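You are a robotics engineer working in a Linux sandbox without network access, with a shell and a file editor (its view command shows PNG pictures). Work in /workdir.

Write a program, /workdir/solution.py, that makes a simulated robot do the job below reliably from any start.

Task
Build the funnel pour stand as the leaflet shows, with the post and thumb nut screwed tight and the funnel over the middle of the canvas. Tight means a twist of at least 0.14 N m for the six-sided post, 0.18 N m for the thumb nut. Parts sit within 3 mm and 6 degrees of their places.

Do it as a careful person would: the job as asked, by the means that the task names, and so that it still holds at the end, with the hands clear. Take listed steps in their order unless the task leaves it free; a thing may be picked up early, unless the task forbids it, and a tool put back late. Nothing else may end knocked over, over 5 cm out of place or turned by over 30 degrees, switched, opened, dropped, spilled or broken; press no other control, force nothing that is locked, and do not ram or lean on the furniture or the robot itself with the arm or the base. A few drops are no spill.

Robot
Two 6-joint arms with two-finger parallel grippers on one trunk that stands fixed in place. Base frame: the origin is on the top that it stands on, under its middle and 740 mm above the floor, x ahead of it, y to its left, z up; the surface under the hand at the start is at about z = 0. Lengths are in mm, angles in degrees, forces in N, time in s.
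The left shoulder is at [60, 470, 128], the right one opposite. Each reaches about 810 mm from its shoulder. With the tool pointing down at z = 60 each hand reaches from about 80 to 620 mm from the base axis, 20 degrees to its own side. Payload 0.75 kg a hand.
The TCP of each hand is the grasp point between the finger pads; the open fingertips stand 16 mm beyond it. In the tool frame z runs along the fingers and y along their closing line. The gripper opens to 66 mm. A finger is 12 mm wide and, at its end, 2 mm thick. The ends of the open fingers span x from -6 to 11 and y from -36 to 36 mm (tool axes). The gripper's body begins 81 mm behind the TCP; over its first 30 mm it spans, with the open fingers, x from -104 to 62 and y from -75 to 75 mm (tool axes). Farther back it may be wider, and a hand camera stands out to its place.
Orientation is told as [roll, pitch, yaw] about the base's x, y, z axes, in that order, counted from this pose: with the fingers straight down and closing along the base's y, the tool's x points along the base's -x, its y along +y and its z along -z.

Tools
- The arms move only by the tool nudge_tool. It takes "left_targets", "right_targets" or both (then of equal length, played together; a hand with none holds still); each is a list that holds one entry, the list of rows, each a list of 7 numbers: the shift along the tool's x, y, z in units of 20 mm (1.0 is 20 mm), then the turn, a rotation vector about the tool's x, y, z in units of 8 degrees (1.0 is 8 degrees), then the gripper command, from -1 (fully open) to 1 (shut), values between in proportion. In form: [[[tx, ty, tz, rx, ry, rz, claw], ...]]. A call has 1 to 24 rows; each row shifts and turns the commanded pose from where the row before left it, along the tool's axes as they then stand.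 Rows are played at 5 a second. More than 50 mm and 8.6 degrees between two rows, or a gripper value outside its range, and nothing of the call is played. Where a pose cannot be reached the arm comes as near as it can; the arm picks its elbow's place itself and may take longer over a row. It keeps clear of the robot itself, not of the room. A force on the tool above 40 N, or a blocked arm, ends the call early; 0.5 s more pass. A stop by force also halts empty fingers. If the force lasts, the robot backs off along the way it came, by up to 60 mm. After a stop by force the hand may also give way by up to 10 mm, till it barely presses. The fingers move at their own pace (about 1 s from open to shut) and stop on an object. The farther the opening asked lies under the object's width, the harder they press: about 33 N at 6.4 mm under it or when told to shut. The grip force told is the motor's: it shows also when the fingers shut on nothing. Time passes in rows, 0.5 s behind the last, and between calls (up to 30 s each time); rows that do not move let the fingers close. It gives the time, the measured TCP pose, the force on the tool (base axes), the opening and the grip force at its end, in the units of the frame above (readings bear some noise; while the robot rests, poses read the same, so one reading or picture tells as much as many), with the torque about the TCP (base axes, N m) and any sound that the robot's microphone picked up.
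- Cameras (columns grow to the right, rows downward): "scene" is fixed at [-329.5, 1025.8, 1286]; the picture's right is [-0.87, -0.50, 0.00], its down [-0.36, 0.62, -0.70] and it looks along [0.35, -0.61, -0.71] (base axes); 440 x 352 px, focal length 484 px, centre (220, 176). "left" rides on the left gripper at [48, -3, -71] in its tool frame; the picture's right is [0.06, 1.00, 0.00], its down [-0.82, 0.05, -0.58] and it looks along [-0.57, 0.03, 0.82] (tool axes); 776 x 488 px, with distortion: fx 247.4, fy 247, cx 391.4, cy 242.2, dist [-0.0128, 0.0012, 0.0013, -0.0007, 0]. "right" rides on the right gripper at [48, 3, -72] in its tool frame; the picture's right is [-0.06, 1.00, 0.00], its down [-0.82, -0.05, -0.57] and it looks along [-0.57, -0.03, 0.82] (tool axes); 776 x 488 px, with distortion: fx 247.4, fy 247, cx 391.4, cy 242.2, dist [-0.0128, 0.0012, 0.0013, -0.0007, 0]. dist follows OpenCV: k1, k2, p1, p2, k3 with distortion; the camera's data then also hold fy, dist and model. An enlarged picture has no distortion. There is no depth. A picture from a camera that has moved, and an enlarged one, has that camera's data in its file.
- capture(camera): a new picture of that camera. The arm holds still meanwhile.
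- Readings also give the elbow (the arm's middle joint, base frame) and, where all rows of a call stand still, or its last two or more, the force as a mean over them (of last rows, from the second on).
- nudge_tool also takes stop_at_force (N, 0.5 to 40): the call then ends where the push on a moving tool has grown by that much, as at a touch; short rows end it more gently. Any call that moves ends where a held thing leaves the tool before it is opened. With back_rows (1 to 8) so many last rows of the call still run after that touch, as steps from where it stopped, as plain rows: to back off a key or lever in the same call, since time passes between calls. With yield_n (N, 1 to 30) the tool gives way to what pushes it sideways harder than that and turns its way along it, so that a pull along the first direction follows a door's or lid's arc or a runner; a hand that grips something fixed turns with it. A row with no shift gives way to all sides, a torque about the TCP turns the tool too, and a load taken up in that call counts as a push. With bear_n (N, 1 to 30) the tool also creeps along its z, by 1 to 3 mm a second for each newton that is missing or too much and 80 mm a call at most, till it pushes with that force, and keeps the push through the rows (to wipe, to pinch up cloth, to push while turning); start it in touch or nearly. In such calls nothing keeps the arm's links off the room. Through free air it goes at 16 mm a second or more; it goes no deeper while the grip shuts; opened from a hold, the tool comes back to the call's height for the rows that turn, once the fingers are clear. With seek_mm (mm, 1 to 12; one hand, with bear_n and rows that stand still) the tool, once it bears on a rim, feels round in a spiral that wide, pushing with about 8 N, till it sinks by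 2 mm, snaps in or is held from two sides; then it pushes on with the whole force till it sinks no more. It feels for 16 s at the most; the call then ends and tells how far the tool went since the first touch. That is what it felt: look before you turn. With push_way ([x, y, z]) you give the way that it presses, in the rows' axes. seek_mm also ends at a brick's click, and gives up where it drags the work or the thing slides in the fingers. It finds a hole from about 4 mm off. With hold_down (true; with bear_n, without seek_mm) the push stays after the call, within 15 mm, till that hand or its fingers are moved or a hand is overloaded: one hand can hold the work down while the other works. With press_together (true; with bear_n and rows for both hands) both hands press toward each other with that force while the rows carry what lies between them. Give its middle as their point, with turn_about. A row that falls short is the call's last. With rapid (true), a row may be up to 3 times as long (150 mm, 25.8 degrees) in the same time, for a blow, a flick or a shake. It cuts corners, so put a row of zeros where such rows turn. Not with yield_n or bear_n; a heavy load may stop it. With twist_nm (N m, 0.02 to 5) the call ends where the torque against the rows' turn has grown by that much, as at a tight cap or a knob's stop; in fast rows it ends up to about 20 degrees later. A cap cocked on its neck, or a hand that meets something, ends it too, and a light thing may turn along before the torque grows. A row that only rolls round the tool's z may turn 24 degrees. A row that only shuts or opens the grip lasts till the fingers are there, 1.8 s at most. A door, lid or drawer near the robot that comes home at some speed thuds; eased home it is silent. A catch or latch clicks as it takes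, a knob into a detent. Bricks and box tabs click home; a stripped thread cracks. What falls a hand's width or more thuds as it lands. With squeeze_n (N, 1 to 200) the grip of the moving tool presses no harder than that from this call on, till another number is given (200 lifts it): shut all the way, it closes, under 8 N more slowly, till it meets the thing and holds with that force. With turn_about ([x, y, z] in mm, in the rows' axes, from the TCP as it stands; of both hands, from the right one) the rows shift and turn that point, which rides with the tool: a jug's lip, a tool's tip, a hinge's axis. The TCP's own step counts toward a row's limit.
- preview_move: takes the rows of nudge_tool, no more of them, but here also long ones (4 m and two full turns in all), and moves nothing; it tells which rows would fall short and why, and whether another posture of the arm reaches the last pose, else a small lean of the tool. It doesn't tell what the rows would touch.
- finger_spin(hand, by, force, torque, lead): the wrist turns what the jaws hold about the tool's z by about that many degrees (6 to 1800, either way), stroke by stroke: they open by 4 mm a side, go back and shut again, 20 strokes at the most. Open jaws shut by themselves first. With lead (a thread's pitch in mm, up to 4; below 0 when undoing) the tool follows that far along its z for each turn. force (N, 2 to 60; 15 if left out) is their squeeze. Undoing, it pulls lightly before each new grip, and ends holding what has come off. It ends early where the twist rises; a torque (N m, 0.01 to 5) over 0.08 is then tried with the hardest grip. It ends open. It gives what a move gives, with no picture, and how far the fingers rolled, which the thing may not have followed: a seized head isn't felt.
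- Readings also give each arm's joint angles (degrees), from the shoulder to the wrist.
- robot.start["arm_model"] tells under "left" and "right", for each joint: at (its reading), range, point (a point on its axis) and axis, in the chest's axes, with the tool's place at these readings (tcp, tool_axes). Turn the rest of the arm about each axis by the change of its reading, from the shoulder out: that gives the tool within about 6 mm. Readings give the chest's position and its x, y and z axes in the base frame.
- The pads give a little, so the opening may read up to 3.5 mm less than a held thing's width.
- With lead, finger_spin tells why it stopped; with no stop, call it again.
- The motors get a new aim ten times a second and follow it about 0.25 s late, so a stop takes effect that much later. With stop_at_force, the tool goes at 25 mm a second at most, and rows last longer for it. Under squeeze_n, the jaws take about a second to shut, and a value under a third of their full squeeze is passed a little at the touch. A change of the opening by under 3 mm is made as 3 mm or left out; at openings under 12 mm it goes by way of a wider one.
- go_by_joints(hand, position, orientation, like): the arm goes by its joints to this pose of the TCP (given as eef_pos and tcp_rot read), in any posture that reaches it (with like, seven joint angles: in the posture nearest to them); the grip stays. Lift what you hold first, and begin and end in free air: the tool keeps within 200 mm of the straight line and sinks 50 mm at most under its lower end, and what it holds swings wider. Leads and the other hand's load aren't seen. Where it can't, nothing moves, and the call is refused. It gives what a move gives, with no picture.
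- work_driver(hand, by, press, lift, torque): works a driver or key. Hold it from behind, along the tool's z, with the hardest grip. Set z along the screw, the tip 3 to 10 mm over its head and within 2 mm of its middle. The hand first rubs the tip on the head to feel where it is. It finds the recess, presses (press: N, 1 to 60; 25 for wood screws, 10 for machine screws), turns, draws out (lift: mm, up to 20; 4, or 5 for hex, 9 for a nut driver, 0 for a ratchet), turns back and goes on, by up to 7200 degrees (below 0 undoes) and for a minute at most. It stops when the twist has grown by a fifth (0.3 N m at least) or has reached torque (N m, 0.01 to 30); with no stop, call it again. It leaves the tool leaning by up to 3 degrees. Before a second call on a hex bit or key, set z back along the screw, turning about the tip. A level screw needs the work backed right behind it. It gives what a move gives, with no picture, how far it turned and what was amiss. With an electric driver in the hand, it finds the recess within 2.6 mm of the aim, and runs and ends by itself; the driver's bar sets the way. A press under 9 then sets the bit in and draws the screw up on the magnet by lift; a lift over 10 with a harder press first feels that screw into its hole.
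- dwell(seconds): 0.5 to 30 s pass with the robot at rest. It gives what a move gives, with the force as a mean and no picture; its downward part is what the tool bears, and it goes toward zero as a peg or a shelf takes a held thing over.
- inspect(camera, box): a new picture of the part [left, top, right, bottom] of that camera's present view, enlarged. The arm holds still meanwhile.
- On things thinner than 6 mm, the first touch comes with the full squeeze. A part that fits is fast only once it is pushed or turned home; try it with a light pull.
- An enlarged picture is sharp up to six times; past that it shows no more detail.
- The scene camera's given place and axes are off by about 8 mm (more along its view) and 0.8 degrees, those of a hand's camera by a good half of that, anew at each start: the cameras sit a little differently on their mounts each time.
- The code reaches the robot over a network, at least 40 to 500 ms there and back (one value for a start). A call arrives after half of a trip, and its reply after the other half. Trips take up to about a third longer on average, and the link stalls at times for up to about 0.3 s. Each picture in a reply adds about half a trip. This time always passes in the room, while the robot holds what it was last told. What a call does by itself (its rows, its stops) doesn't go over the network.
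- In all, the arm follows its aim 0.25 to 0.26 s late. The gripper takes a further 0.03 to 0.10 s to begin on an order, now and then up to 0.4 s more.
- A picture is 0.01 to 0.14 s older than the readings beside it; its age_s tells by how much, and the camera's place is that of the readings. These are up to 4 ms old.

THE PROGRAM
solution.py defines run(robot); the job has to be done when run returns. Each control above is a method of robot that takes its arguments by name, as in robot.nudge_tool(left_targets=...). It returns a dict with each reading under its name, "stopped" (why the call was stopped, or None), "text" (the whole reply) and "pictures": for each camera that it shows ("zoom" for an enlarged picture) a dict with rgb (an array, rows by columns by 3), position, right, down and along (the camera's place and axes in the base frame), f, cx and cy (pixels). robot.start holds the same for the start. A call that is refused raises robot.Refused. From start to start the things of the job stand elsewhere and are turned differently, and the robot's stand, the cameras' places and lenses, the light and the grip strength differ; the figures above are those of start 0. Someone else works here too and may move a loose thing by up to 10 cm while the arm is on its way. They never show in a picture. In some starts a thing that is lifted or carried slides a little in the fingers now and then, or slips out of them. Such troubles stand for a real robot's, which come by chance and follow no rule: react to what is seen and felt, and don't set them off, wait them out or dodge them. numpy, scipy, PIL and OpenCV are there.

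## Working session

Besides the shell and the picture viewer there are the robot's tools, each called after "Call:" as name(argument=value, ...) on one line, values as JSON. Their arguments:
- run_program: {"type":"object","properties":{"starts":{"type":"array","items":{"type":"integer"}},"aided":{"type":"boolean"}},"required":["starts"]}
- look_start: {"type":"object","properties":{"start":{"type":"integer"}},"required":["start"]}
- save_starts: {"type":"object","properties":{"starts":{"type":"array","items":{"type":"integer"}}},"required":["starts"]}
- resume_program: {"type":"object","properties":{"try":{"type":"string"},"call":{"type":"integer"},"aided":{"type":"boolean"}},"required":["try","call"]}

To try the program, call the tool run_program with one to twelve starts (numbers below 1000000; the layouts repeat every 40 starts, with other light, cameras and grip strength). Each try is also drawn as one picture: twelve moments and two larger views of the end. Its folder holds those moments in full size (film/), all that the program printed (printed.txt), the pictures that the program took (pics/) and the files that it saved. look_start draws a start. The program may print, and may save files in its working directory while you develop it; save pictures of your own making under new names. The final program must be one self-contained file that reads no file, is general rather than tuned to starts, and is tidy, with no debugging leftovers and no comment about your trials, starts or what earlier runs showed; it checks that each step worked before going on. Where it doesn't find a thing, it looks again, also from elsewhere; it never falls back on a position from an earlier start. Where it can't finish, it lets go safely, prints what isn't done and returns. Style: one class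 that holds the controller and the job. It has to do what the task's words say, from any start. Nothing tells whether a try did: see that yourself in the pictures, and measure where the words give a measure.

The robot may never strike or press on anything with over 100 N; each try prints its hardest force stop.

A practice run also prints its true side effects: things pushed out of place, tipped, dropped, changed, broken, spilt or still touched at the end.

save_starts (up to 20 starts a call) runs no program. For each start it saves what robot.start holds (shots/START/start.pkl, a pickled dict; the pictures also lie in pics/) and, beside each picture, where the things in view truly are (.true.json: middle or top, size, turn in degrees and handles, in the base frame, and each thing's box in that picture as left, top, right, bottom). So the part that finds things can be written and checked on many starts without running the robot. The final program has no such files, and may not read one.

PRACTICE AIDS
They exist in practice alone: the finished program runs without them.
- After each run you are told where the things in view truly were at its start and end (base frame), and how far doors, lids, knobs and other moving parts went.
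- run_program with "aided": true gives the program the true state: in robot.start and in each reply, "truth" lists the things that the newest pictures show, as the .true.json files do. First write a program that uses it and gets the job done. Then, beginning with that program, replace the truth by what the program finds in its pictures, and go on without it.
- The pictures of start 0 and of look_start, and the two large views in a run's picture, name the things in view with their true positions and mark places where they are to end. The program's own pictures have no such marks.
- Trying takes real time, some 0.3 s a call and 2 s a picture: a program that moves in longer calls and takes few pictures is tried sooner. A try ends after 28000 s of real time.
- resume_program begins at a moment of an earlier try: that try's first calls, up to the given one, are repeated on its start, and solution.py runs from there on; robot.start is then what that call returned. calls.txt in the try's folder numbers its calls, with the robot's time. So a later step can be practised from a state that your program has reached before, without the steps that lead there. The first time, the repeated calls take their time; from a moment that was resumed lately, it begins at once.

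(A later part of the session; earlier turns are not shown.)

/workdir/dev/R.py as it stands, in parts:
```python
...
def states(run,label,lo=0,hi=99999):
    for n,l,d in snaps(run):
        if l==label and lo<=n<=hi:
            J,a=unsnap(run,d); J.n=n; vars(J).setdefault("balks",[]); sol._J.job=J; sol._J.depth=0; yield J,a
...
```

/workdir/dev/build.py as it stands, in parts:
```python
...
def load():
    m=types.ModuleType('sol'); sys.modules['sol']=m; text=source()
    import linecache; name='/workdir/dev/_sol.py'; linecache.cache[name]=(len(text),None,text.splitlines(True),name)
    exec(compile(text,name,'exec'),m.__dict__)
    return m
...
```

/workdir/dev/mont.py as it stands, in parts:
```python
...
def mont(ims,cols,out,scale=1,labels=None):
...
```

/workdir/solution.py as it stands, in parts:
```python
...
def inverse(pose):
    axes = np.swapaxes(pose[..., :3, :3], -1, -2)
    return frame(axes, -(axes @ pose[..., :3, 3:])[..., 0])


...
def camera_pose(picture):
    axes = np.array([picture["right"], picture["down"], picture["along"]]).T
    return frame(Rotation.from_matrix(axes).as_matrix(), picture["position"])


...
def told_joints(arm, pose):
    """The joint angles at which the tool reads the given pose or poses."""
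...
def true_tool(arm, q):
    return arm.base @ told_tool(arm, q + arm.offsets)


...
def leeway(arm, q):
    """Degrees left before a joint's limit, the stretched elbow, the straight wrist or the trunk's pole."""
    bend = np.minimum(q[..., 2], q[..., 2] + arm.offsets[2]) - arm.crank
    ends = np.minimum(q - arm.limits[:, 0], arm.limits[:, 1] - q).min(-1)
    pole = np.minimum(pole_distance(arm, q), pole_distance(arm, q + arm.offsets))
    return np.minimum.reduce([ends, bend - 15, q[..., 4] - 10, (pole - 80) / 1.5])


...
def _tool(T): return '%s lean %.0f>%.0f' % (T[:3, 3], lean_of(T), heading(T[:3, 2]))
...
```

Call:
run_program(starts=[334,298,336,343], aided=true)

```text
start 334: the program ran to its end; ended at 1479 s after 895 calls; force stops 0; side effects: none; picture: runs/052_start334/film.png
truly, at the start (base frame, mm): drip pan middle [349.0, 12.0, 11.0], turned -90.0 degrees; canvas riser middle [398.0, 230.0, 21.0], turned -35.0 degrees; canvas riser middle [451.0, 332.0, 21.0], turned 7.0 degrees; canvas riser middle [272.0, 189.0, 21.0], turned 15.0 degrees; canvas riser middle [379.0, 155.0, 19.0], turned 41.0 degrees; small canvas middle [329.0, 276.0, 49.0], turned -93.0 degrees; spacer sleeve middle [454.0, -261.0, 31.0], turned -101.0 degrees; ring arm middle [380.0, -334.0, 16.0], turned -1.0 degrees; pouring funnel middle [470.0, -130.0, 23.0], turned 43.0 degrees; funnel divider middle [329.0, -189.0, 28.0], turned -106.0 degrees; six-sided post middle [455.0, -335.0, 82.0], turned 90.0 degrees; thumb nut middle [187.0, -192.0, 8.0], turned -171.0 degrees; funnel board middle [365.0, -255.0, 31.0], turned -90.0 degrees; riser board middle [369.0, 275.0, 21.0], turned -93.0 degrees; funnel stand leaflet middle [640.0,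 0.0, 133.0], turned -92.0 degrees; red painting t-shirt middle [306.0, -529.0, 35.0], its own corners (two of the hem, then the upper outer ends) [[246.0, -553.0, 1.0], [297.0, -506.0, 1.0], [412.0, -540.0, 1.0], [330.0, -568.0, 1.0]], the middle of its top edge [322.0, -550.0, 77.0], 17% lying open
truly, at the end (base frame, mm): drip pan middle [187.0, -15.0, 11.0], turned -98.0 degrees; canvas riser middle [119.0, -67.0, 23.0], turned -124.0 degrees; canvas riser middle [190.0, -75.0, 23.0], turned 53.0 degrees; small canvas middle [162.0, -12.0, 46.0], turned 82.0 degrees; spacer sleeve middle [267.0, -25.0, 101.0], turned 45.0 degrees; ring arm middle [207.0, -18.0, 136.0], turned -97.0 degrees; pouring funnel middle [162.0, -11.0, 121.0], turned -39.0 degrees; funnel divider middle [162.0, -12.0, 159.0], turned 171.0 degrees; six-sided post middle [266.0, -25.0, 84.0], turned 158.0 degrees; thumb nut middle [266.0, -25.0, 154.0], turned 50.0 degrees; red painting t-shirt middle [306.0, -529.0, 35.0], its own corners (two of the hem, then the upper outer ends) [[246.0, -553.0, 1.0], [297.0, -506.0, 1.0], [412.0, -540.0, 1.0], [330.0, -568.0, 1.0]], the middle of its top edge [322.0, -550.0, 77.0], 17% lying open; riser board middle [369.0, 274.0, 21.0], turned -93.0 degrees; funnel board middle [363.0, -256.0, 31.0], turned -90.0 degrees; yellow towel middle [335.0, 536.0, 22.0], its own corners [[279.0, 580.0, 1.0], [241.0, 496.0, 28.0], [267.0, 469.0, 1.0], [475.0, 474.0, 3.0]], 28% lying open
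The stand is built.

start 298: the program ran to its end; ended at 1656 s after 904 calls; force stops 0; side effects: none; picture: runs/052_start298/film.png
truly, at the start (base frame, mm): drip pan middle [230.0, 9.0, 11.0], turned 13.0 degrees; canvas riser middle [405.0, 362.0, 21.0], turned 90.0 degrees; canvas riser middle [206.0, 189.0, 21.0], turned -36.0 degrees; canvas riser middle [379.0, 262.0, 21.0], turned 55.0 degrees; canvas riser middle [396.0, 193.0, 21.0], turned 63.0 degrees; small canvas middle [275.0, 275.0, 49.0], turned -90.0 degrees; spacer sleeve middle [466.0, -284.0, 25.0], turned 35.0 degrees; ring arm middle [275.0, -322.0, 16.0], turned -54.0 degrees; pouring funnel middle [386.0, -110.0, 20.0], turned 33.0 degrees; funnel divider middle [305.0, -195.0, 28.0], turned 110.0 degrees; six-sided post middle [405.0, -335.0, 82.0], turned 90.0 degrees; thumb nut middle [184.0, -217.0, 11.0], turned -115.0 degrees; riser board middle [315.0, 275.0, 21.0], turned -90.0 degrees; funnel board middle [315.0, -255.0, 31.0], turned -90.0 degrees; funnel stand leaflet middle [591.0, 7.0, 133.0], turned -88.0 degrees; red painting t-shirt middle [256.0, -529.0, 35.0], its own corners (two of the hem, then the upper outer ends) [[196.0, -553.0, 1.0], [247.0, -506.0, 1.0], [362.0, -540.0, 1.0], [280.0, -568.0, 1.0]], the middle of its top edge [272.0, -550.0, 77.0], 17% lying open
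truly, at the end (base frame, mm): drip pan middle [197.0, -27.0, 11.0], turned 13.0 degrees; canvas riser middle [136.0, -29.0, 23.0], turned 116.0 degrees; canvas riser middle [269.0, -73.0, 23.0], turned -127.0 degrees; canvas riser middle [152.0, -100.0, 23.0], turned 140.0 degrees; small canvas middle [203.0, -51.0, 46.0], turned 14.0 degrees; spacer sleeve middle [180.0, 52.0, 101.0], turned 39.0 degrees; ring arm middle [194.0, -7.0, 136.0], turned 13.0 degrees; pouring funnel middle [203.0, -51.0, 121.0], turned -137.0 degrees; funnel divider middle [202.0, -51.0, 159.0], turned 12.0 degrees; six-sided post middle [180.0, 52.0, 84.0], turned -77.0 degrees; thumb nut middle [180.0, 51.0, 154.0], turned 72.0 degrees; riser board middle [316.0, 272.0, 21.0], turned -89.0 degrees; red painting t-shirt middle [256.0, -529.0, 35.0], its own corners (two of the hem, then the upper outer ends) [[196.0, -553.0, 1.0], [247.0, -506.0, 1.0], [362.0, -540.0, 1.0], [280.0, -568.0, 1.0]], the middle of its top edge [272.0, -550.0, 77.0], 17% lying open; funnel board middle [313.0, -256.0, 31.0], turned -91.0 degrees; yellow towel middle [285.0, 536.0, 22.0], its own corners [[229.0, 580.0, 1.0], [191.0, 496.0, 28.0], [217.0, 469.0, 1.0], [425.0, 474.0, 3.0]], 28% lying open
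The stand is built.

start 336: the program ran to its end; ended at 1538 s after 937 calls; force stops 1, the hardest at 40 N; side effects: none; picture: runs/052_start336/film.png
truly, at the start (base frame, mm): drip pan middle [224.0, 5.0, 11.0], turned 82.0 degrees; canvas riser middle [292.0, 171.0, 21.0], turned 153.0 degrees; canvas riser middle [355.0, 229.0, 21.0], turned -117.0 degrees; canvas riser middle [415.0, 210.0, 21.0], turned -164.0 degrees; canvas riser middle [347.0, 172.0, 21.0], turned 59.0 degrees; small canvas middle [275.0, 275.0, 49.0], turned -90.0 degrees; spacer sleeve middle [337.0, -212.0, 31.0], turned -75.0 degrees; ring arm middle [285.0, -300.0, 16.0], turned -90.0 degrees; pouring funnel middle [390.0, -195.0, 49.0], turned 90.0 degrees; funnel divider middle [272.0, -206.0, 28.0], turned -167.0 degrees; six-sided post middle [405.0, -335.0, 82.0], turned 90.0 degrees; thumb nut middle [149.0, -275.0, 8.0], turned 16.0 degrees; riser board middle [315.0, 275.0, 21.0], turned -90.0 degrees; funnel stand leaflet middle [573.0, 53.0, 133.0], turned -90.0 degrees; funnel board middle [315.0, -255.0, 31.0], turned -90.0 degrees; red painting t-shirt middle [256.0, -529.0, 35.0], its own corners (two of the hem, then the upper outer ends) [[197.0, -553.0, 1.0], [247.0, -506.0, 1.0], [362.0, -539.0, 1.0], [281.0, -568.0, 1.0]], the middle of its top edge [272.0, -550.0, 77.0], 17% lying open
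truly, at the end (base frame, mm): drip pan middle [265.0, 8.0, 11.0], turned 99.0 degrees; canvas riser middle [335.0, -42.0, 23.0], turned -5.0 degrees; canvas riser middle [264.0, -53.0, 23.0], turned -85.0 degrees; canvas riser middle [246.0, 66.0, 23.0], turned 29.0 degrees; small canvas middle [290.0, 12.0, 46.0], turned 98.0 degrees; spacer sleeve middle [186.0, -3.0, 101.0], turned -14.0 degrees; ring arm middle [245.0, 6.0, 136.0], turned 99.0 degrees; pouring funnel middle [290.0, 12.0, 121.0], turned 149.0 degrees; funnel divider middle [290.0, 11.0, 159.0], turned -172.0 degrees; six-sided post middle [186.0, -4.0, 84.0], turned -21.0 degrees; thumb nut middle [186.0, -4.0, 154.0], turned 118.0 degrees; riser board middle [315.0, 275.0, 21.0], turned -90.0 degrees; red painting t-shirt middle [256.0, -529.0, 35.0], its own corners (two of the hem, then the upper outer ends) [[197.0, -553.0, 1.0], [247.0, -506.0, 1.0], [362.0, -539.0, 1.0], [281.0, -568.0, 1.0]], the middle of its top edge [272.0, -550.0, 77.0], 17% lying open; funnel board middle [312.0, -256.0, 31.0], turned -91.0 degrees; yellow towel middle [285.0, 536.0, 22.0], its own corners [[229.0, 581.0, 1.0], [191.0, 496.0, 28.0], [217.0, 469.0, 1.0], [424.0, 474.0, 3.0]], 28% lying open
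The stand is built.

start 343: the program ran to its end; ended at 1605 s after 925 calls; force stops 0; side effects: none; picture: runs/052_start343/film.png
truly, at the start (base frame, mm): drip pan middle [349.0, 61.0, 11.0], turned -90.0 degrees; canvas riser middle [433.0, 421.0, 21.0], turned -124.0 degrees; canvas riser middle [463.0, 366.0, 21.0], turned 59.0 degrees; canvas riser middle [258.0, 236.0, 21.0], turned 16.0 degrees; canvas riser middle [361.0, 216.0, 21.0], turned 65.0 degrees; small canvas middle [325.0, 325.0, 49.0], turned -90.0 degrees; spacer sleeve middle [385.0, -72.0, 17.0], turned 8.0 degrees; ring arm middle [335.0, -250.0, 16.0], turned -90.0 degrees; pouring funnel middle [492.0, -109.0, 22.0], turned -20.0 degrees; funnel divider middle [335.0, -150.0, 28.0], turned -65.0 degrees; six-sided post middle [455.0, -285.0, 82.0], turned 90.0 degrees; funnel board middle [365.0, -205.0, 31.0], turned -90.0 degrees; riser board middle [365.0, 325.0, 21.0], turned -90.0 degrees; funnel stand leaflet middle [631.0, 15.0, 133.0], turned -93.0 degrees; red painting t-shirt middle [306.0, -479.0, 35.0], its own corners (two of the hem, then the upper outer ends) [[247.0, -503.0, 1.0], [297.0, -456.0, 1.0], [412.0, -489.0, 1.0], [331.0, -518.0, 1.0]], the middle of its top edge [322.0, -500.0, 77.0], 17% lying open
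truly, at the end (base frame, mm): drip pan middle [184.0, 13.0, 11.0], turned -85.0 degrees; canvas riser middle [199.0, -46.0, 23.0], turned 92.0 degrees; canvas riser middle [127.0, -51.0, 23.0], turned 69.0 degrees; small canvas middle [159.0, 11.0, 46.0], turned 95.0 degrees; spacer sleeve middle [263.0, 20.0, 101.0], turned -138.0 degrees; ring arm middle [204.0, 14.0, 136.0], turned -85.0 degrees; pouring funnel middle [160.0, 11.0, 121.0], turned 35.0 degrees; funnel divider middle [160.0, 11.0, 159.0], turned 94.0 degrees; six-sided post middle [263.0, 19.0, 84.0], turned 154.0 degrees; thumb nut middle [263.0, 19.0, 154.0], turned -110.0 degrees; red painting t-shirt middle [306.0, -479.0, 35.0], its own corners (two of the hem, then the upper outer ends) [[247.0, -503.0, 1.0], [297.0, -456.0, 1.0], [412.0, -489.0, 1.0], [331.0, -518.0, 1.0]], the middle of its top edge [322.0, -500.0, 77.0], 17% lying open; riser board middle [365.0, 325.0, 21.0], turned -90.0 degrees; funnel board middle [363.0, -206.0, 31.0], turned -91.0 degrees; yellow towel middle [335.0, 586.0, 22.0], its own corners [[279.0, 631.0, 1.0], [241.0, 546.0, 28.0], [267.0, 519.0, 1.0], [474.0, 524.0, 3.0]], 28% lying open
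The stand is built.
```

```bash
cd /workdir; cp solution_050.py solution.py; cd dev; cat ../runs/051_start334/pics/919_left.json | head -c 700; echo; cat > t32.py <<'E'
from R import *
import json,glob
J,_=next(states('052_start334','step',500))
fs=sorted([f for f in glob.glob('/workdir/runs/051_start334/pics/*.json') if 'zoom' not in f and 'scene' not in f],key=lambda f:int(f.split('/')[-1].split('_')[0]))
for f in fs:
    n,h=f.split('/')[-1][:-5].split('_'); n=int(n)
    if n<896: continue
    d=json.load(open(f)); arm=getattr(J,h)
    T=camera_pose(d)@inverse(arm.told_mount); q=told_joints(arm,T); t=true_tool(arm,q)
    print(n,h,sol._tool(t),'q',q.round(0),'leeway %.0f'%leeway(arm,q))
E
python3 t32.py; grep -n "STEP 13" ../runs/052_start*/out.txt; sed -n 75,111p ../src/c_parts.py
```

```text
{"position": [142.4, 71.1, 222.3], "right": [0.8878, 0.4525, -0.0832], "down": [0.2237, -0.2666, 0.9375], "along": [0.402, -0.851, -0.338], "f": 247.4, "cx": 391.4, "cy": 242.2, "fy": 247.0, "dist": [-0.0128, 0.0012, 0.0013, -0.0007, 0], "model": "radial", "age_s": 0.016}
896 right [ 459.9 -162.6  137.8] lean 10>60 q [ 35.  23.  76.   8.  71. 152.] leeway 23
900 right [ 405.5 -135.1  119.3] lean 39>-0 q [ 56.  13. 102. -41.  48.  79.] leeway 38
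906 left [465.6 -73.8  66.2] lean 49>-75 q [-46.  46.  63. -42.  34. -65.] leeway 24
919 left [174.  -10.3 197.5] lean 37>-70 q [-78.   4.  99.   7.  42. -17.] leeway 32
926 left [141.5 210.5  55.6] lean 60>15 q [-105.   16.  129.   47.   83.  -23.] leeway 43
932 left [155.8 202.   62.7] lean 29>70 q [ -79.   11.  115.   13.   82. -133.] leeway 42
942 right [323.3 -85.4 167.9] lean 40>150 q [  40.   28.   70.   41.   95. -113.] leeway 31
948 left [205.9 230.  128.4] lean 10>-179 q [-52.  -8. 119. -10.  76. -53.] leeway 50
952 left [108.4 225.9 116.5] lean 39>-1 q [-107.  -11.  134.   37.   76. -127.] leeway 44
959 right [148.4 178.1  68.6] lean 43>58 q [ 88.  42.  66. -31.  36.  48.] leeway 24
979 right [ 186.2 -236.7   55.3] lean 45>178 q [  40.   14.  119.   32.   83. -154.] leeway 21
987 right [322.3 -89.6 164.9] lean 40>151 q [  40.   28.   71.   41.   95. -114.] leeway 31
991 right [ 127.3 -224.4  135.4] lean 10>-28 q [ 81. -15. 125.  -6.  73. -68.] leeway 53
995 right [ 214.5 -276.8  117.5] lean 40>150 q [  26.   -4.  126.   35.   83. -138.] leeway 37
1001 right [ 231.7 -243.4   67.5] lean 44>-177 q [ 36.  18. 110.  26.  90.  23.] leeway 36
1019 right [ 184.2 -241.2   56.1] lean 45>167 q [ 36.  11. 125.  37.  78.  29.] leeway 48
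1028 right [324.5 -89.1 164.7] lean 40>150 q [  40.   28.   71.   41.   95. -114.] leeway 31
1032 right [ 124.6 -220.6  134.4] lean 10>-29 q [ 82. -15. 124.  -6.  73. -68.] leeway 53
1036 right [ 215.5 -274.9  115.4] lean 40>150 q [  26.   -4.  126.   36.   82. -138.] leeway 37
1040 right [ 230.2 -247.6   67.4] lean 44>174 q [  34.   15.  114.   30.   86. -153.] leeway 22
1051 right [175.8 -26.1 196.4] lean 22>-40 q [ 83.  28.  59. -15. 104. -63.] leeway 22
1057 right [ 172.8 -260.6   54.6] lean 45>118 q [  25.   -9.  151.   60.   56. -136.] leeway 27
1065 right [320.3 -88.5 165.3] lean 40>150 q [  40.   27.   72.   41.   94. -114.] leeway 32
1069 right [ 127.8 -223.3  138.3] lean 9>-29 q [ 81. -15. 124.  -6.  73. -69.] leeway 53
1073 right [ 214.4 -276.6  119.6] lean 39>149 q [  26.   -5.  126.   35.   83. -138.] leeway 37
1077 right [ 180.1 -289.2   66.3] lean 45>123 q [  17.  -10.  149.   51.   65. -119.] leeway 29
1090 right [321.1 -87.7 165.8] lean 40>150 q [  40.   27.   72.   41.   94. -114.] leeway 32
1094 right [156.4 -32.5 231.3] lean 10>33 q [  80.   12.   74.   -4.   86. -133.] leeway 40
1098 right [ 119.  -240.6  149.6] lean 10>2 q [ 83. -23. 129.  -7.  72. -97.] leeway 49
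1102 right [ 217.4 -239.7  128.4] lean 40>179 q [  38.    7.  110.   27.   94. -149.] leeway 26
1107 right [153.7 -29.6 228.1] lean 10>31 q [  81.   13.   73.   -4.   86. -132.] leeway 40
1111 right [ 111.4 -248.9  138. ] lean 10>4 q [ 85. -24. 132.  -7.  70. -95.] leeway 46
1115 right [ 211.7 -248.9  120.2] lean 40>180 q [  38.    6.  113.   27.   93. -151.] leeway 24
1120 right [ 175.1 -288.8   73.1] lean 37>124 q [ 24. -16. 148.  45.  62.  53.] leeway 30
1129 right [174.  -24.4 194.5] lean 29>6 q [ 87.  15.  82. -26.  79.  84.] leeway 47
1136 right [ 143.2 -242.2   63.4] lean 39>13 q [101. -13. 149. -46.  54. -65.] leeway 29
1145 right [323.6 -85.2 165.8] lean 40>150 q [  40.   28.   70.   41.   95. -113.] leeway 31
1149 right [ 142.7 -221.6  134.9] lean 10>-32 q [ 78. -14. 124.  -6.  73. -72.] leeway 53
1153 right [ 232.2 -274.   119.2] lean 39>151 q [  25.   -1.  122.   34.   84. -138.] leeway 37
1159 right [ 110.8 -253.    65.6] lean 51>17 q [119.  -9. 152. -52.  65. -42.] leeway 26
1168 right [177.4 -28.4 195.4] lean 15>123 q [ 69.  12.  82.  16.  76. -61.] leeway 50
1174 right [ 128.4 -233.2   60.9] lean 54>-1 q [111.   4. 141. -48.  71. -33.] leeway 37
../runs/052_start298/out.txt:191:#758  STEP 13
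../runs/052_start334/out.txt:191:#751  STEP 13
../runs/052_start336/out.txt:200:#780  STEP 13
../runs/052_start343/out.txt:197:#780  STEP 13
                         "yellow", (0, 16, 40, 115), 90, (0, 45)),
}


def make_thing(name, pose, seat=None):
    """A thing of that kind. It is built once it is on its seat; facing is how the hand stood when it came tight."""
    return Record(name=name, pose=pose, seat=seat, built=False, facing=None, **vars(KINDS[name]))


def middle_of(thing):
    return apply(thing.pose, thing.shape.middle)


def make_grip(width, squeeze, heights, depths, mouth, rests, period=0, flats=15):
    """How a part is taken: across that width, at one of the heights on its axis, so far toward the fingertips.

    It has to be lowered by mouth onto its seat, can be put aside at the tilts in rests,
    looks the same after a turn by period (0 if its turn doesn't matter), and has its flats so far apart.
    """
    height, depth, spin, tilt = grid(heights, depths, steps(0, 345, 15), steps(-172.5, 180, 7.5)).reshape(-1, 4).T
    grasps = shift(height[:, None] * Z) @ turn(Z, spin) @ turn(Y, tilt) @ DOWN @ shift(-depth[:, None] * Z)
    costs = abs(height - heights[0]) / 10 + abs(depth - depths[0]) / 4 + (tilt / 40) ** 2 + 8 * (spin % flats > 0)
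    return Record(width=width, wide=min(width + 12, OPEN), squeeze=squeeze, grasps=grasps, costs=costs, mouth=mouth,
                  rests=rests, period=period, plain=shift(heights[0] * Z) @ DOWN @ shift(-depths[0] * Z))


GRIPS = {
    "riser": make_grip(24.5, 200, [17], [7, 10, 12], 12, (0, 94)),
    "post": make_grip(21, 200, [62], [13], 9, (0, 90), flats=60),
    "sleeve": make_grip(20, 20, [32, 22], [4, 9, 12], 83, (0, 90)),
    "ring arm": make_grip(24, 200, [12], [9], 33, (0,), 360),
    "nut": make_grip(28.5, 200, [10, 7], [9, 12], 5, (0, 90)),
    "funnel": make_grip(55.5, 20, [62], [6, 10], 25, (68, 90)),
    "divider": make_grip(14, 200, [36], [8, 12], 21, (0,), 90),
}
THREADS = {"post": Record(travel=5.3, pitch=1.25, flats=60, stroke=240),
           "nut": Record(travel=8, pitch=1.25, flats=45, stroke=225)}
```

```bash
cd /workdir/dev; for s in 334 298 343; do echo == $s; awk '/STEP 13/{p=1} /STEP 14/{p=0} p' ../runs/052_start$s/out.txt | cut -c1-170 | grep -v "track_pan\|find "; done; grep -B6 -A4 "STOP.*[fF]orce" ../runs/052_start336/out.txt | cut -c1-170
```

```text
== 334
#751  STEP 13
#751  install funnel
#759    on_seat False [111.1 309.6 -70.8] 
#759    plan_move left 6.5 pick [ 476.5 -105.3   37.7] lean 50>-78 place [162.6  -8.7 154.3] lean 37>-68  
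#764    confirm [ 457.1 -163.7   12.8] t73 h69 0.84 
#771    take_hold funnel in tool [37.9 -0.5 58.7] h129 F[-6.1  5.8  3.5] gap 55.1 
#772    insert left funnel
#778      measure_grip in tool [37.9 -0.4 58.6] axis [-60.6   0.6 -79.5] h126 0.83 
#778      track_base [269.7 -27.7 128.7] t0 h172 0.77 
#791      feel_down True foot [-0.9  0.  19.6] 
#793      lower True miss [-0.2 -1.3  0.1] F[-0.7  0.   9.5] gap 55.1 
#805    on_seat True [2.2 0.1 1.4] 
== 298
#758  STEP 13
#758  install funnel
#766    on_seat False [ 159.8 -132.3  -79. ] 
#766    plan_move left 2.3 pick [383.  -79.2  34.5] lean 44>-81 place [206.4 -45.2 152.4] lean 22>-92  
#771    confirm [ 390.1 -138.3    6.4] t67 h99 0.72 
#776    take_hold funnel in tool [22.6 -0.8 62.4] h180 F[-4.5  4.4  3.5] gap 53.7 
#777    insert left funnel
#783      measure_grip in tool [23.7  0.4 62.6] axis [-38.2   0.1 -92.4] h-178 0.82 
#783      track_base [180.9  55.4 126.9] t0 h-76 0.79 
#794      feel_down True foot [-0.   0.4 20.4] 
#796      lower True miss [-0.4 -0.7 -0.8] F[ 1.  -0.4  6.3] gap 53.7 
#808    on_seat True [-0.6 -1.9  0.5] 
== 343
#780  STEP 13
#780  install funnel
#790    on_seat False [173.3 299.7 -71.2] 
#790    plan_move right 10.7 pick [500.6 -87.7  35.2] lean 29>-38 place [ 162.7 -207.8   36.4] lean 7>174 REST (5s)
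#794    confirm [ 466.9 -137.3   12.8] t73 h54 0.93 
#798    take_hold funnel in tool [59.3  0.8 21.3] h114 F[ 9.8 14.   7.7] gap 53.6 
#799    set_down right
#804      measure_grip in tool [58.9  0.6 21.8] axis [-96.5  -0.5 -26.1] h115 0.88 
#816    on_seat False [228.3  47.8 -78.2] 
#816    plan_move right 2.3 pick [ 159.8 -206.6   34.8] lean 44>-6 place [153.4   9.6 151.8] lean 22>50  
#821    confirm [ 219.8 -211.8    6.8] t67 h174 0.72 
#824    take_hold funnel in tool [22.6  0.9 63.8] h-180 F[-0.4  0.9  4.8] gap 53.6 
#825    insert right funnel
#830      measure_grip in tool [23.1  0.3 64.1] axis [-38.    0.2 -92.5] h180 0.80 
#830      track_base [259.9  19.5 127.8] t0 h-175 0.90 
#840      feel_down True foot [ 0.3  0.5 20.4] 
#842      lower True miss [0.6 0.6 0. ] F[-0.7  6.6 11.3] gap 53.6 
#854    on_seat True [ 0.9  1.3 -0.2] 
#57     find riser [354.2 232.    6.7] t0 h2 0.67/0.67 
#57   = pan [224.5   6.2   0. ] t0 h83 | board [ 317.7 -253.5    0. ] t0 h0 | board [313.8 277.8   0. ] t0 h0 | leaflet [573.4  57.5   0. ] t0 h0 errors [array([ 0.5, -0.
#57   STEP 2
#57   place_pan
#57     plan_pan_place [264.5  14.2   0. ] t0 h103 
#57     shove 200.0 3.0
#71       STOP stopped in row 4 (right hand): the force on the tool passed its limit at 40 N (the reading
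#82     = right from [328.2 -37.6  26. ] lean 0>83 by [48.7 46.1  0. ] got [35.4 56.2  0. ] 
#90     track_pan True [252.5  29.9  -0.1] t0 h98 0.70/0.91 
#90     plan_pan_place [267.5  13.9  -0.1] t0 h98 
#90     shove 200.0 3.0
```

```bash
cd /workdir/dev; python3 -c "
from mont import mont
import cv2,glob
fs=sorted([f for f in glob.glob('/workdir/runs/050_start298/pics/*_left.png')],key=lambda f:int(f.split('/')[-1].split('_')[0]))[-8:]
fs+=['/workdir/runs/051_start334/pics/%d_zoom.png'%n for n in (907,920,927,960,980,1002,1020,1052)]
ims=[cv2.imread(f)[...,::-1] for f in fs]
ims=[cv2.resize(i,None,fx=min(388/i.shape[1],280/i.shape[0]),fy=min(388/i.shape[1],280/i.shape[0]),interpolation=cv2.INTER_AREA) for i in ims]
mont(ims,4,'/workdir/pics/a.png',labels=[f.split('/')[-1][:-4] for f in fs])
"; cat ../src/d_vision.py | sed -n 1,176p
```

```text
# ---------------------------------------------------------------- pictures

def viewpoint(arm, q, gap, lens=None):
    view = Record(arm=arm, q=q, gap=gap, **vars(lens or arm.lens))
    place_view(view)
    return view


def make_view(picture, arm, reading):
    """A hand camera's picture, with the joint angles and the opening it was taken at."""
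    told = camera_pose(picture) @ inverse(arm.told_mount)
    told[:3, 3] = reading[arm.hand + "_eef_pos"]
    view = viewpoint(arm, told_joints(arm, told), reading[arm.hand + "_finger_gap"], camera_lens(picture))
    view.rgb = cv2.GaussianBlur(picture["rgb"], (0, 0), 0.7)
    return view


def place_view(view):
    view.tool = true_tool(view.arm, view.q)
    view.pose = view.tool @ view.arm.mount
    view.eye = view.pose[:3, 3]


def project(view, points):
    points = apply(inverse(view.pose), points)
    x, y = np.moveaxis(np.clip(points[..., :2] / np.maximum(points[..., 2:], 1e-3), -3, 3), -1, 0)
    k1, k2, p1, p2, k3 = view.dist
    r2 = x * x + y * y
    gain = 1 + r2 * (k1 + r2 * (k2 + r2 * k3))
    return np.stack([x * gain + 2 * p1 * x * y + p2 * (r2 + 2 * x * x),
                     y * gain + 2 * p2 * x * y + p1 * (r2 + 2 * y * y)], -1) * view.focus + view.centre


def pixel_slopes(view, points):
    """How each point's pixel moves as the point moves: N x 2 x 3."""
    return np.stack([project(view, points + 0.01 * axis) - project(view, points) for axis in (X, Y, Z)], -1) / 0.01


def sample(view, pixels):
    """The picture's colours at these pixels."""
    places = np.resize(pixels.astype(np.float32), (pixels.size // 2048 + 1, 1024, 2))
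    found = cv2.remap(view.rgb, places, None, cv2.INTER_LINEAR, borderMode=cv2.BORDER_REPLICATE)
    return found.reshape(-1, 3)[:pixels.size // 2].reshape(*pixels.shape[:-1], 3).astype(np.float32)


def finger_things(tool, gap):
    return [Record(name="finger", shape=shape, pose=tool @ shift(side * gap / 2 * Y)) for side, shape in FINGERS]


def in_sight(view, points, blockers=()):
    """Which points are in the picture and hidden neither by the fingers nor by the blockers."""
    pixels = project(view, points)
    seen = (pixels > 3).all(-1) & (pixels < view.size - 4).all(-1)
    for thing in [*finger_things(view.tool, view.gap), *blockers]:
        into = inverse(thing.pose)
        seen[seen] = ~hides(thing.shape, apply(into, view.eye), apply(into, points[seen]))
    return seen


def log_colour(rgb):
    """Red and blue against green, and brightness, all as logarithms."""
    red, green, blue = np.moveaxis(np.log(rgb + 8), -1, 0)
    return np.stack([red - green, blue - green, np.maximum(np.maximum(red, green), blue)], -1)


def likeness(view, rgb, colour):
    """How well colours from this view fit a colour class, from 0 to 1."""
    return colour(*np.moveaxis(log_colour(rgb) - view.arm.tint, -1, 0))


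def find_tint(views):
    """A camera's colour cast, taken from the wood of the table."""
    spots = grid(steps(80, 500, 10), steps(-450, 450, 10), [0]).reshape(-1, 3)
    seen = np.vstack([log_colour(sample(view, project(view, spots[in_sight(view, spots)]))) for view in views])
    seen = seen[(seen[:, 0] < 0.3) & (seen[:, 1] > -0.5)]
    warmth = seen[:, 0] - seen[:, 1]
    return np.median(seen[abs(warmth - np.percentile(warmth, 80)) < 0.05], axis=0) - WOOD


def outline(view, thing, blockers=(), spacing=3):
    """The thing's edges in a view: their pixels, their outward normals, and how these move with the thing."""
    shape, eye = thing.shape, apply(inverse(thing.pose), view.eye)
    points, across, limb = visible_edges(shape, eye, spacing * length(eye - shape.middle) / view.focus[0])
    points, across = apply(thing.pose, points), across @ thing.pose[:3, :3].T
    seen = in_sight(view, points, [b for b in blockers if b is not thing])
    points, across, limb = points[seen], across[seen], limb[seen]
    slopes = pixel_slopes(view, points)
    normals = unit(dot(slopes, np.cross(across, points - view.eye)[:, None]))[:, ::-1] * [1, -1]
    normals *= np.sign(dot(normals, dot(slopes, across[:, None])))[:, None]
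    pull = np.einsum("ni,nij->nj", normals, slopes)
    return Record(pixels=project(view, points), normals=normals, limb=limb, points=points,
                  wrench=np.c_[pull, np.cross(points, pull)])


def profiles(view, line, offsets):
    """The picture's colours so many pixels outward of each outline point."""
    across = line.pixels[:, None] + offsets[:, None] * line.normals[:, None]
    along = line.normals[:, None, ::-1] * [1, -1]
    return sum(sample(view, across + k * along) for k in (-1, 0, 1)) / 3


def contrast(profile):
    """How fast the colour changes along profiles; a clear edge has 1 or more."""
    return length(profile[:, :-2] - profile[:, 2:]) / (8 + 0.05 * profile[:, 1:-1].mean(-1))


def edge_offsets(view, line, reach, colour=None):
    """How far outward of each outline point the picture's edge lies, and how clear that edge is.

    With a colour, the edge is where that colour ends; without, it is the nearest strong change.
    """
    if not len(line.pixels):
        return np.zeros(0), np.zeros(0)
    pitch = max(0.5, reach / 10)
    offsets = steps(-reach - 2 * pitch, reach + 2 * pitch, pitch)
    profile = profiles(view, line, offsets)
    if colour:
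        profile = likeness(view, profile, colour)
        strength = np.maximum(profile[:, :-2] - profile[:, 2:], 0) * line.limb[:, None] / 0.25
    else:
        strength = contrast(profile)
    before, here, after = strength[:, :-2], strength[:, 1:-1], strength[:, 2:]
    peaks = np.sqrt(here) * (here >= before) * (here > after) * np.exp(-0.6 * (offsets[2:-2] / reach) ** 2)
    best = np.arange(len(peaks)), peaks.argmax(1)
    bow = np.minimum(before[best] - 2 * here[best] + after[best], -1e-9)
    found = offsets[2:-2][best[1]] + np.clip(0.5 * (before[best] - after[best]) / bow, -1, 1) * pitch
    return found, np.clip(here[best], 0, 1) ** 2 * (peaks[best] > 0)


def robust_step(equations, scale, drift, spread):
    """One least-squares step, discounting outliers, for a list of (rows, values, weights).

    The unknowns have drifted so far from what was expected of them, within that spread.
    """
    rows, values, weights = map(np.concatenate, zip(*equations))
    step = np.zeros(rows.shape[1])
    for slack in (4, 2, 1, 1):
        trust = weights / scale ** 2 / (1 + ((values - rows @ step) / (2 * slack * scale)) ** 2) ** 2
        step = np.linalg.solve(rows.T @ (rows * trust[:, None]) + np.diag(spread ** -2.0),
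                               rows.T @ (trust * values) - drift / spread ** 2)
    return step


def error_twists(view):
    """Columns: how each of its arm's 18 errors moves the view's camera."""
    arm = view.arm
    links = link_poses(arm, view.q + arm.offsets)
    joints = [twists(arm.base @ link)[:, axis] for link, axis in zip(links, (5, 4, 4, 5, 4, 5))]
    return np.c_[np.transpose(joints), twists(shift(arm.shoulder)), twists(view.pose)]


def calibrate(arms, marks, views, reaches):
    """Fits the arms' errors, and the places of things that lie flat, to those things' outlines."""
    spread = np.r_[np.tile(ERROR_SPREAD, len(arms)), np.tile([50, 50, 10], len(marks))]
    first = 18 * len(arms)
    for reach in reaches:
        equations = []
        for view in views:
            slot, slopes = 18 * [arm.hand for arm in arms].index(view.arm.hand), error_twists(view)
            for k, mark in enumerate(marks):
                line = outline(view, mark, spacing=6)
                offsets, clear = edge_offsets(view, line, reach, mark.colour if reach > 2 else None)
                row = np.zeros((len(offsets), len(spread)))
                row[:, slot:slot + 18] = -line.wrench @ slopes
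                row[:, first + 3 * k:first + 3 * k + 3] = line.wrench @ twists(mark.pose)[:, [0, 1, 5]]
                equations.append((row, offsets, 0.1 * clear))
        drift = np.concatenate([arm.errors for arm in arms] + [np.zeros(3 * len(marks))])
        step = robust_step(equations, reach / 5, drift, spread)
        for arm, change in zip(arms, step[:first].reshape(-1, 18)):
            set_errors(arm, arm.errors + change)
        for mark, (x, y, yaw) in zip(marks, step[first:].reshape(-1, 3)):
            mark.pose = mark.pose @ shift((x, y, 0)) @ turn(Z, yaw)
        for view in views:
            place_view(view)
```

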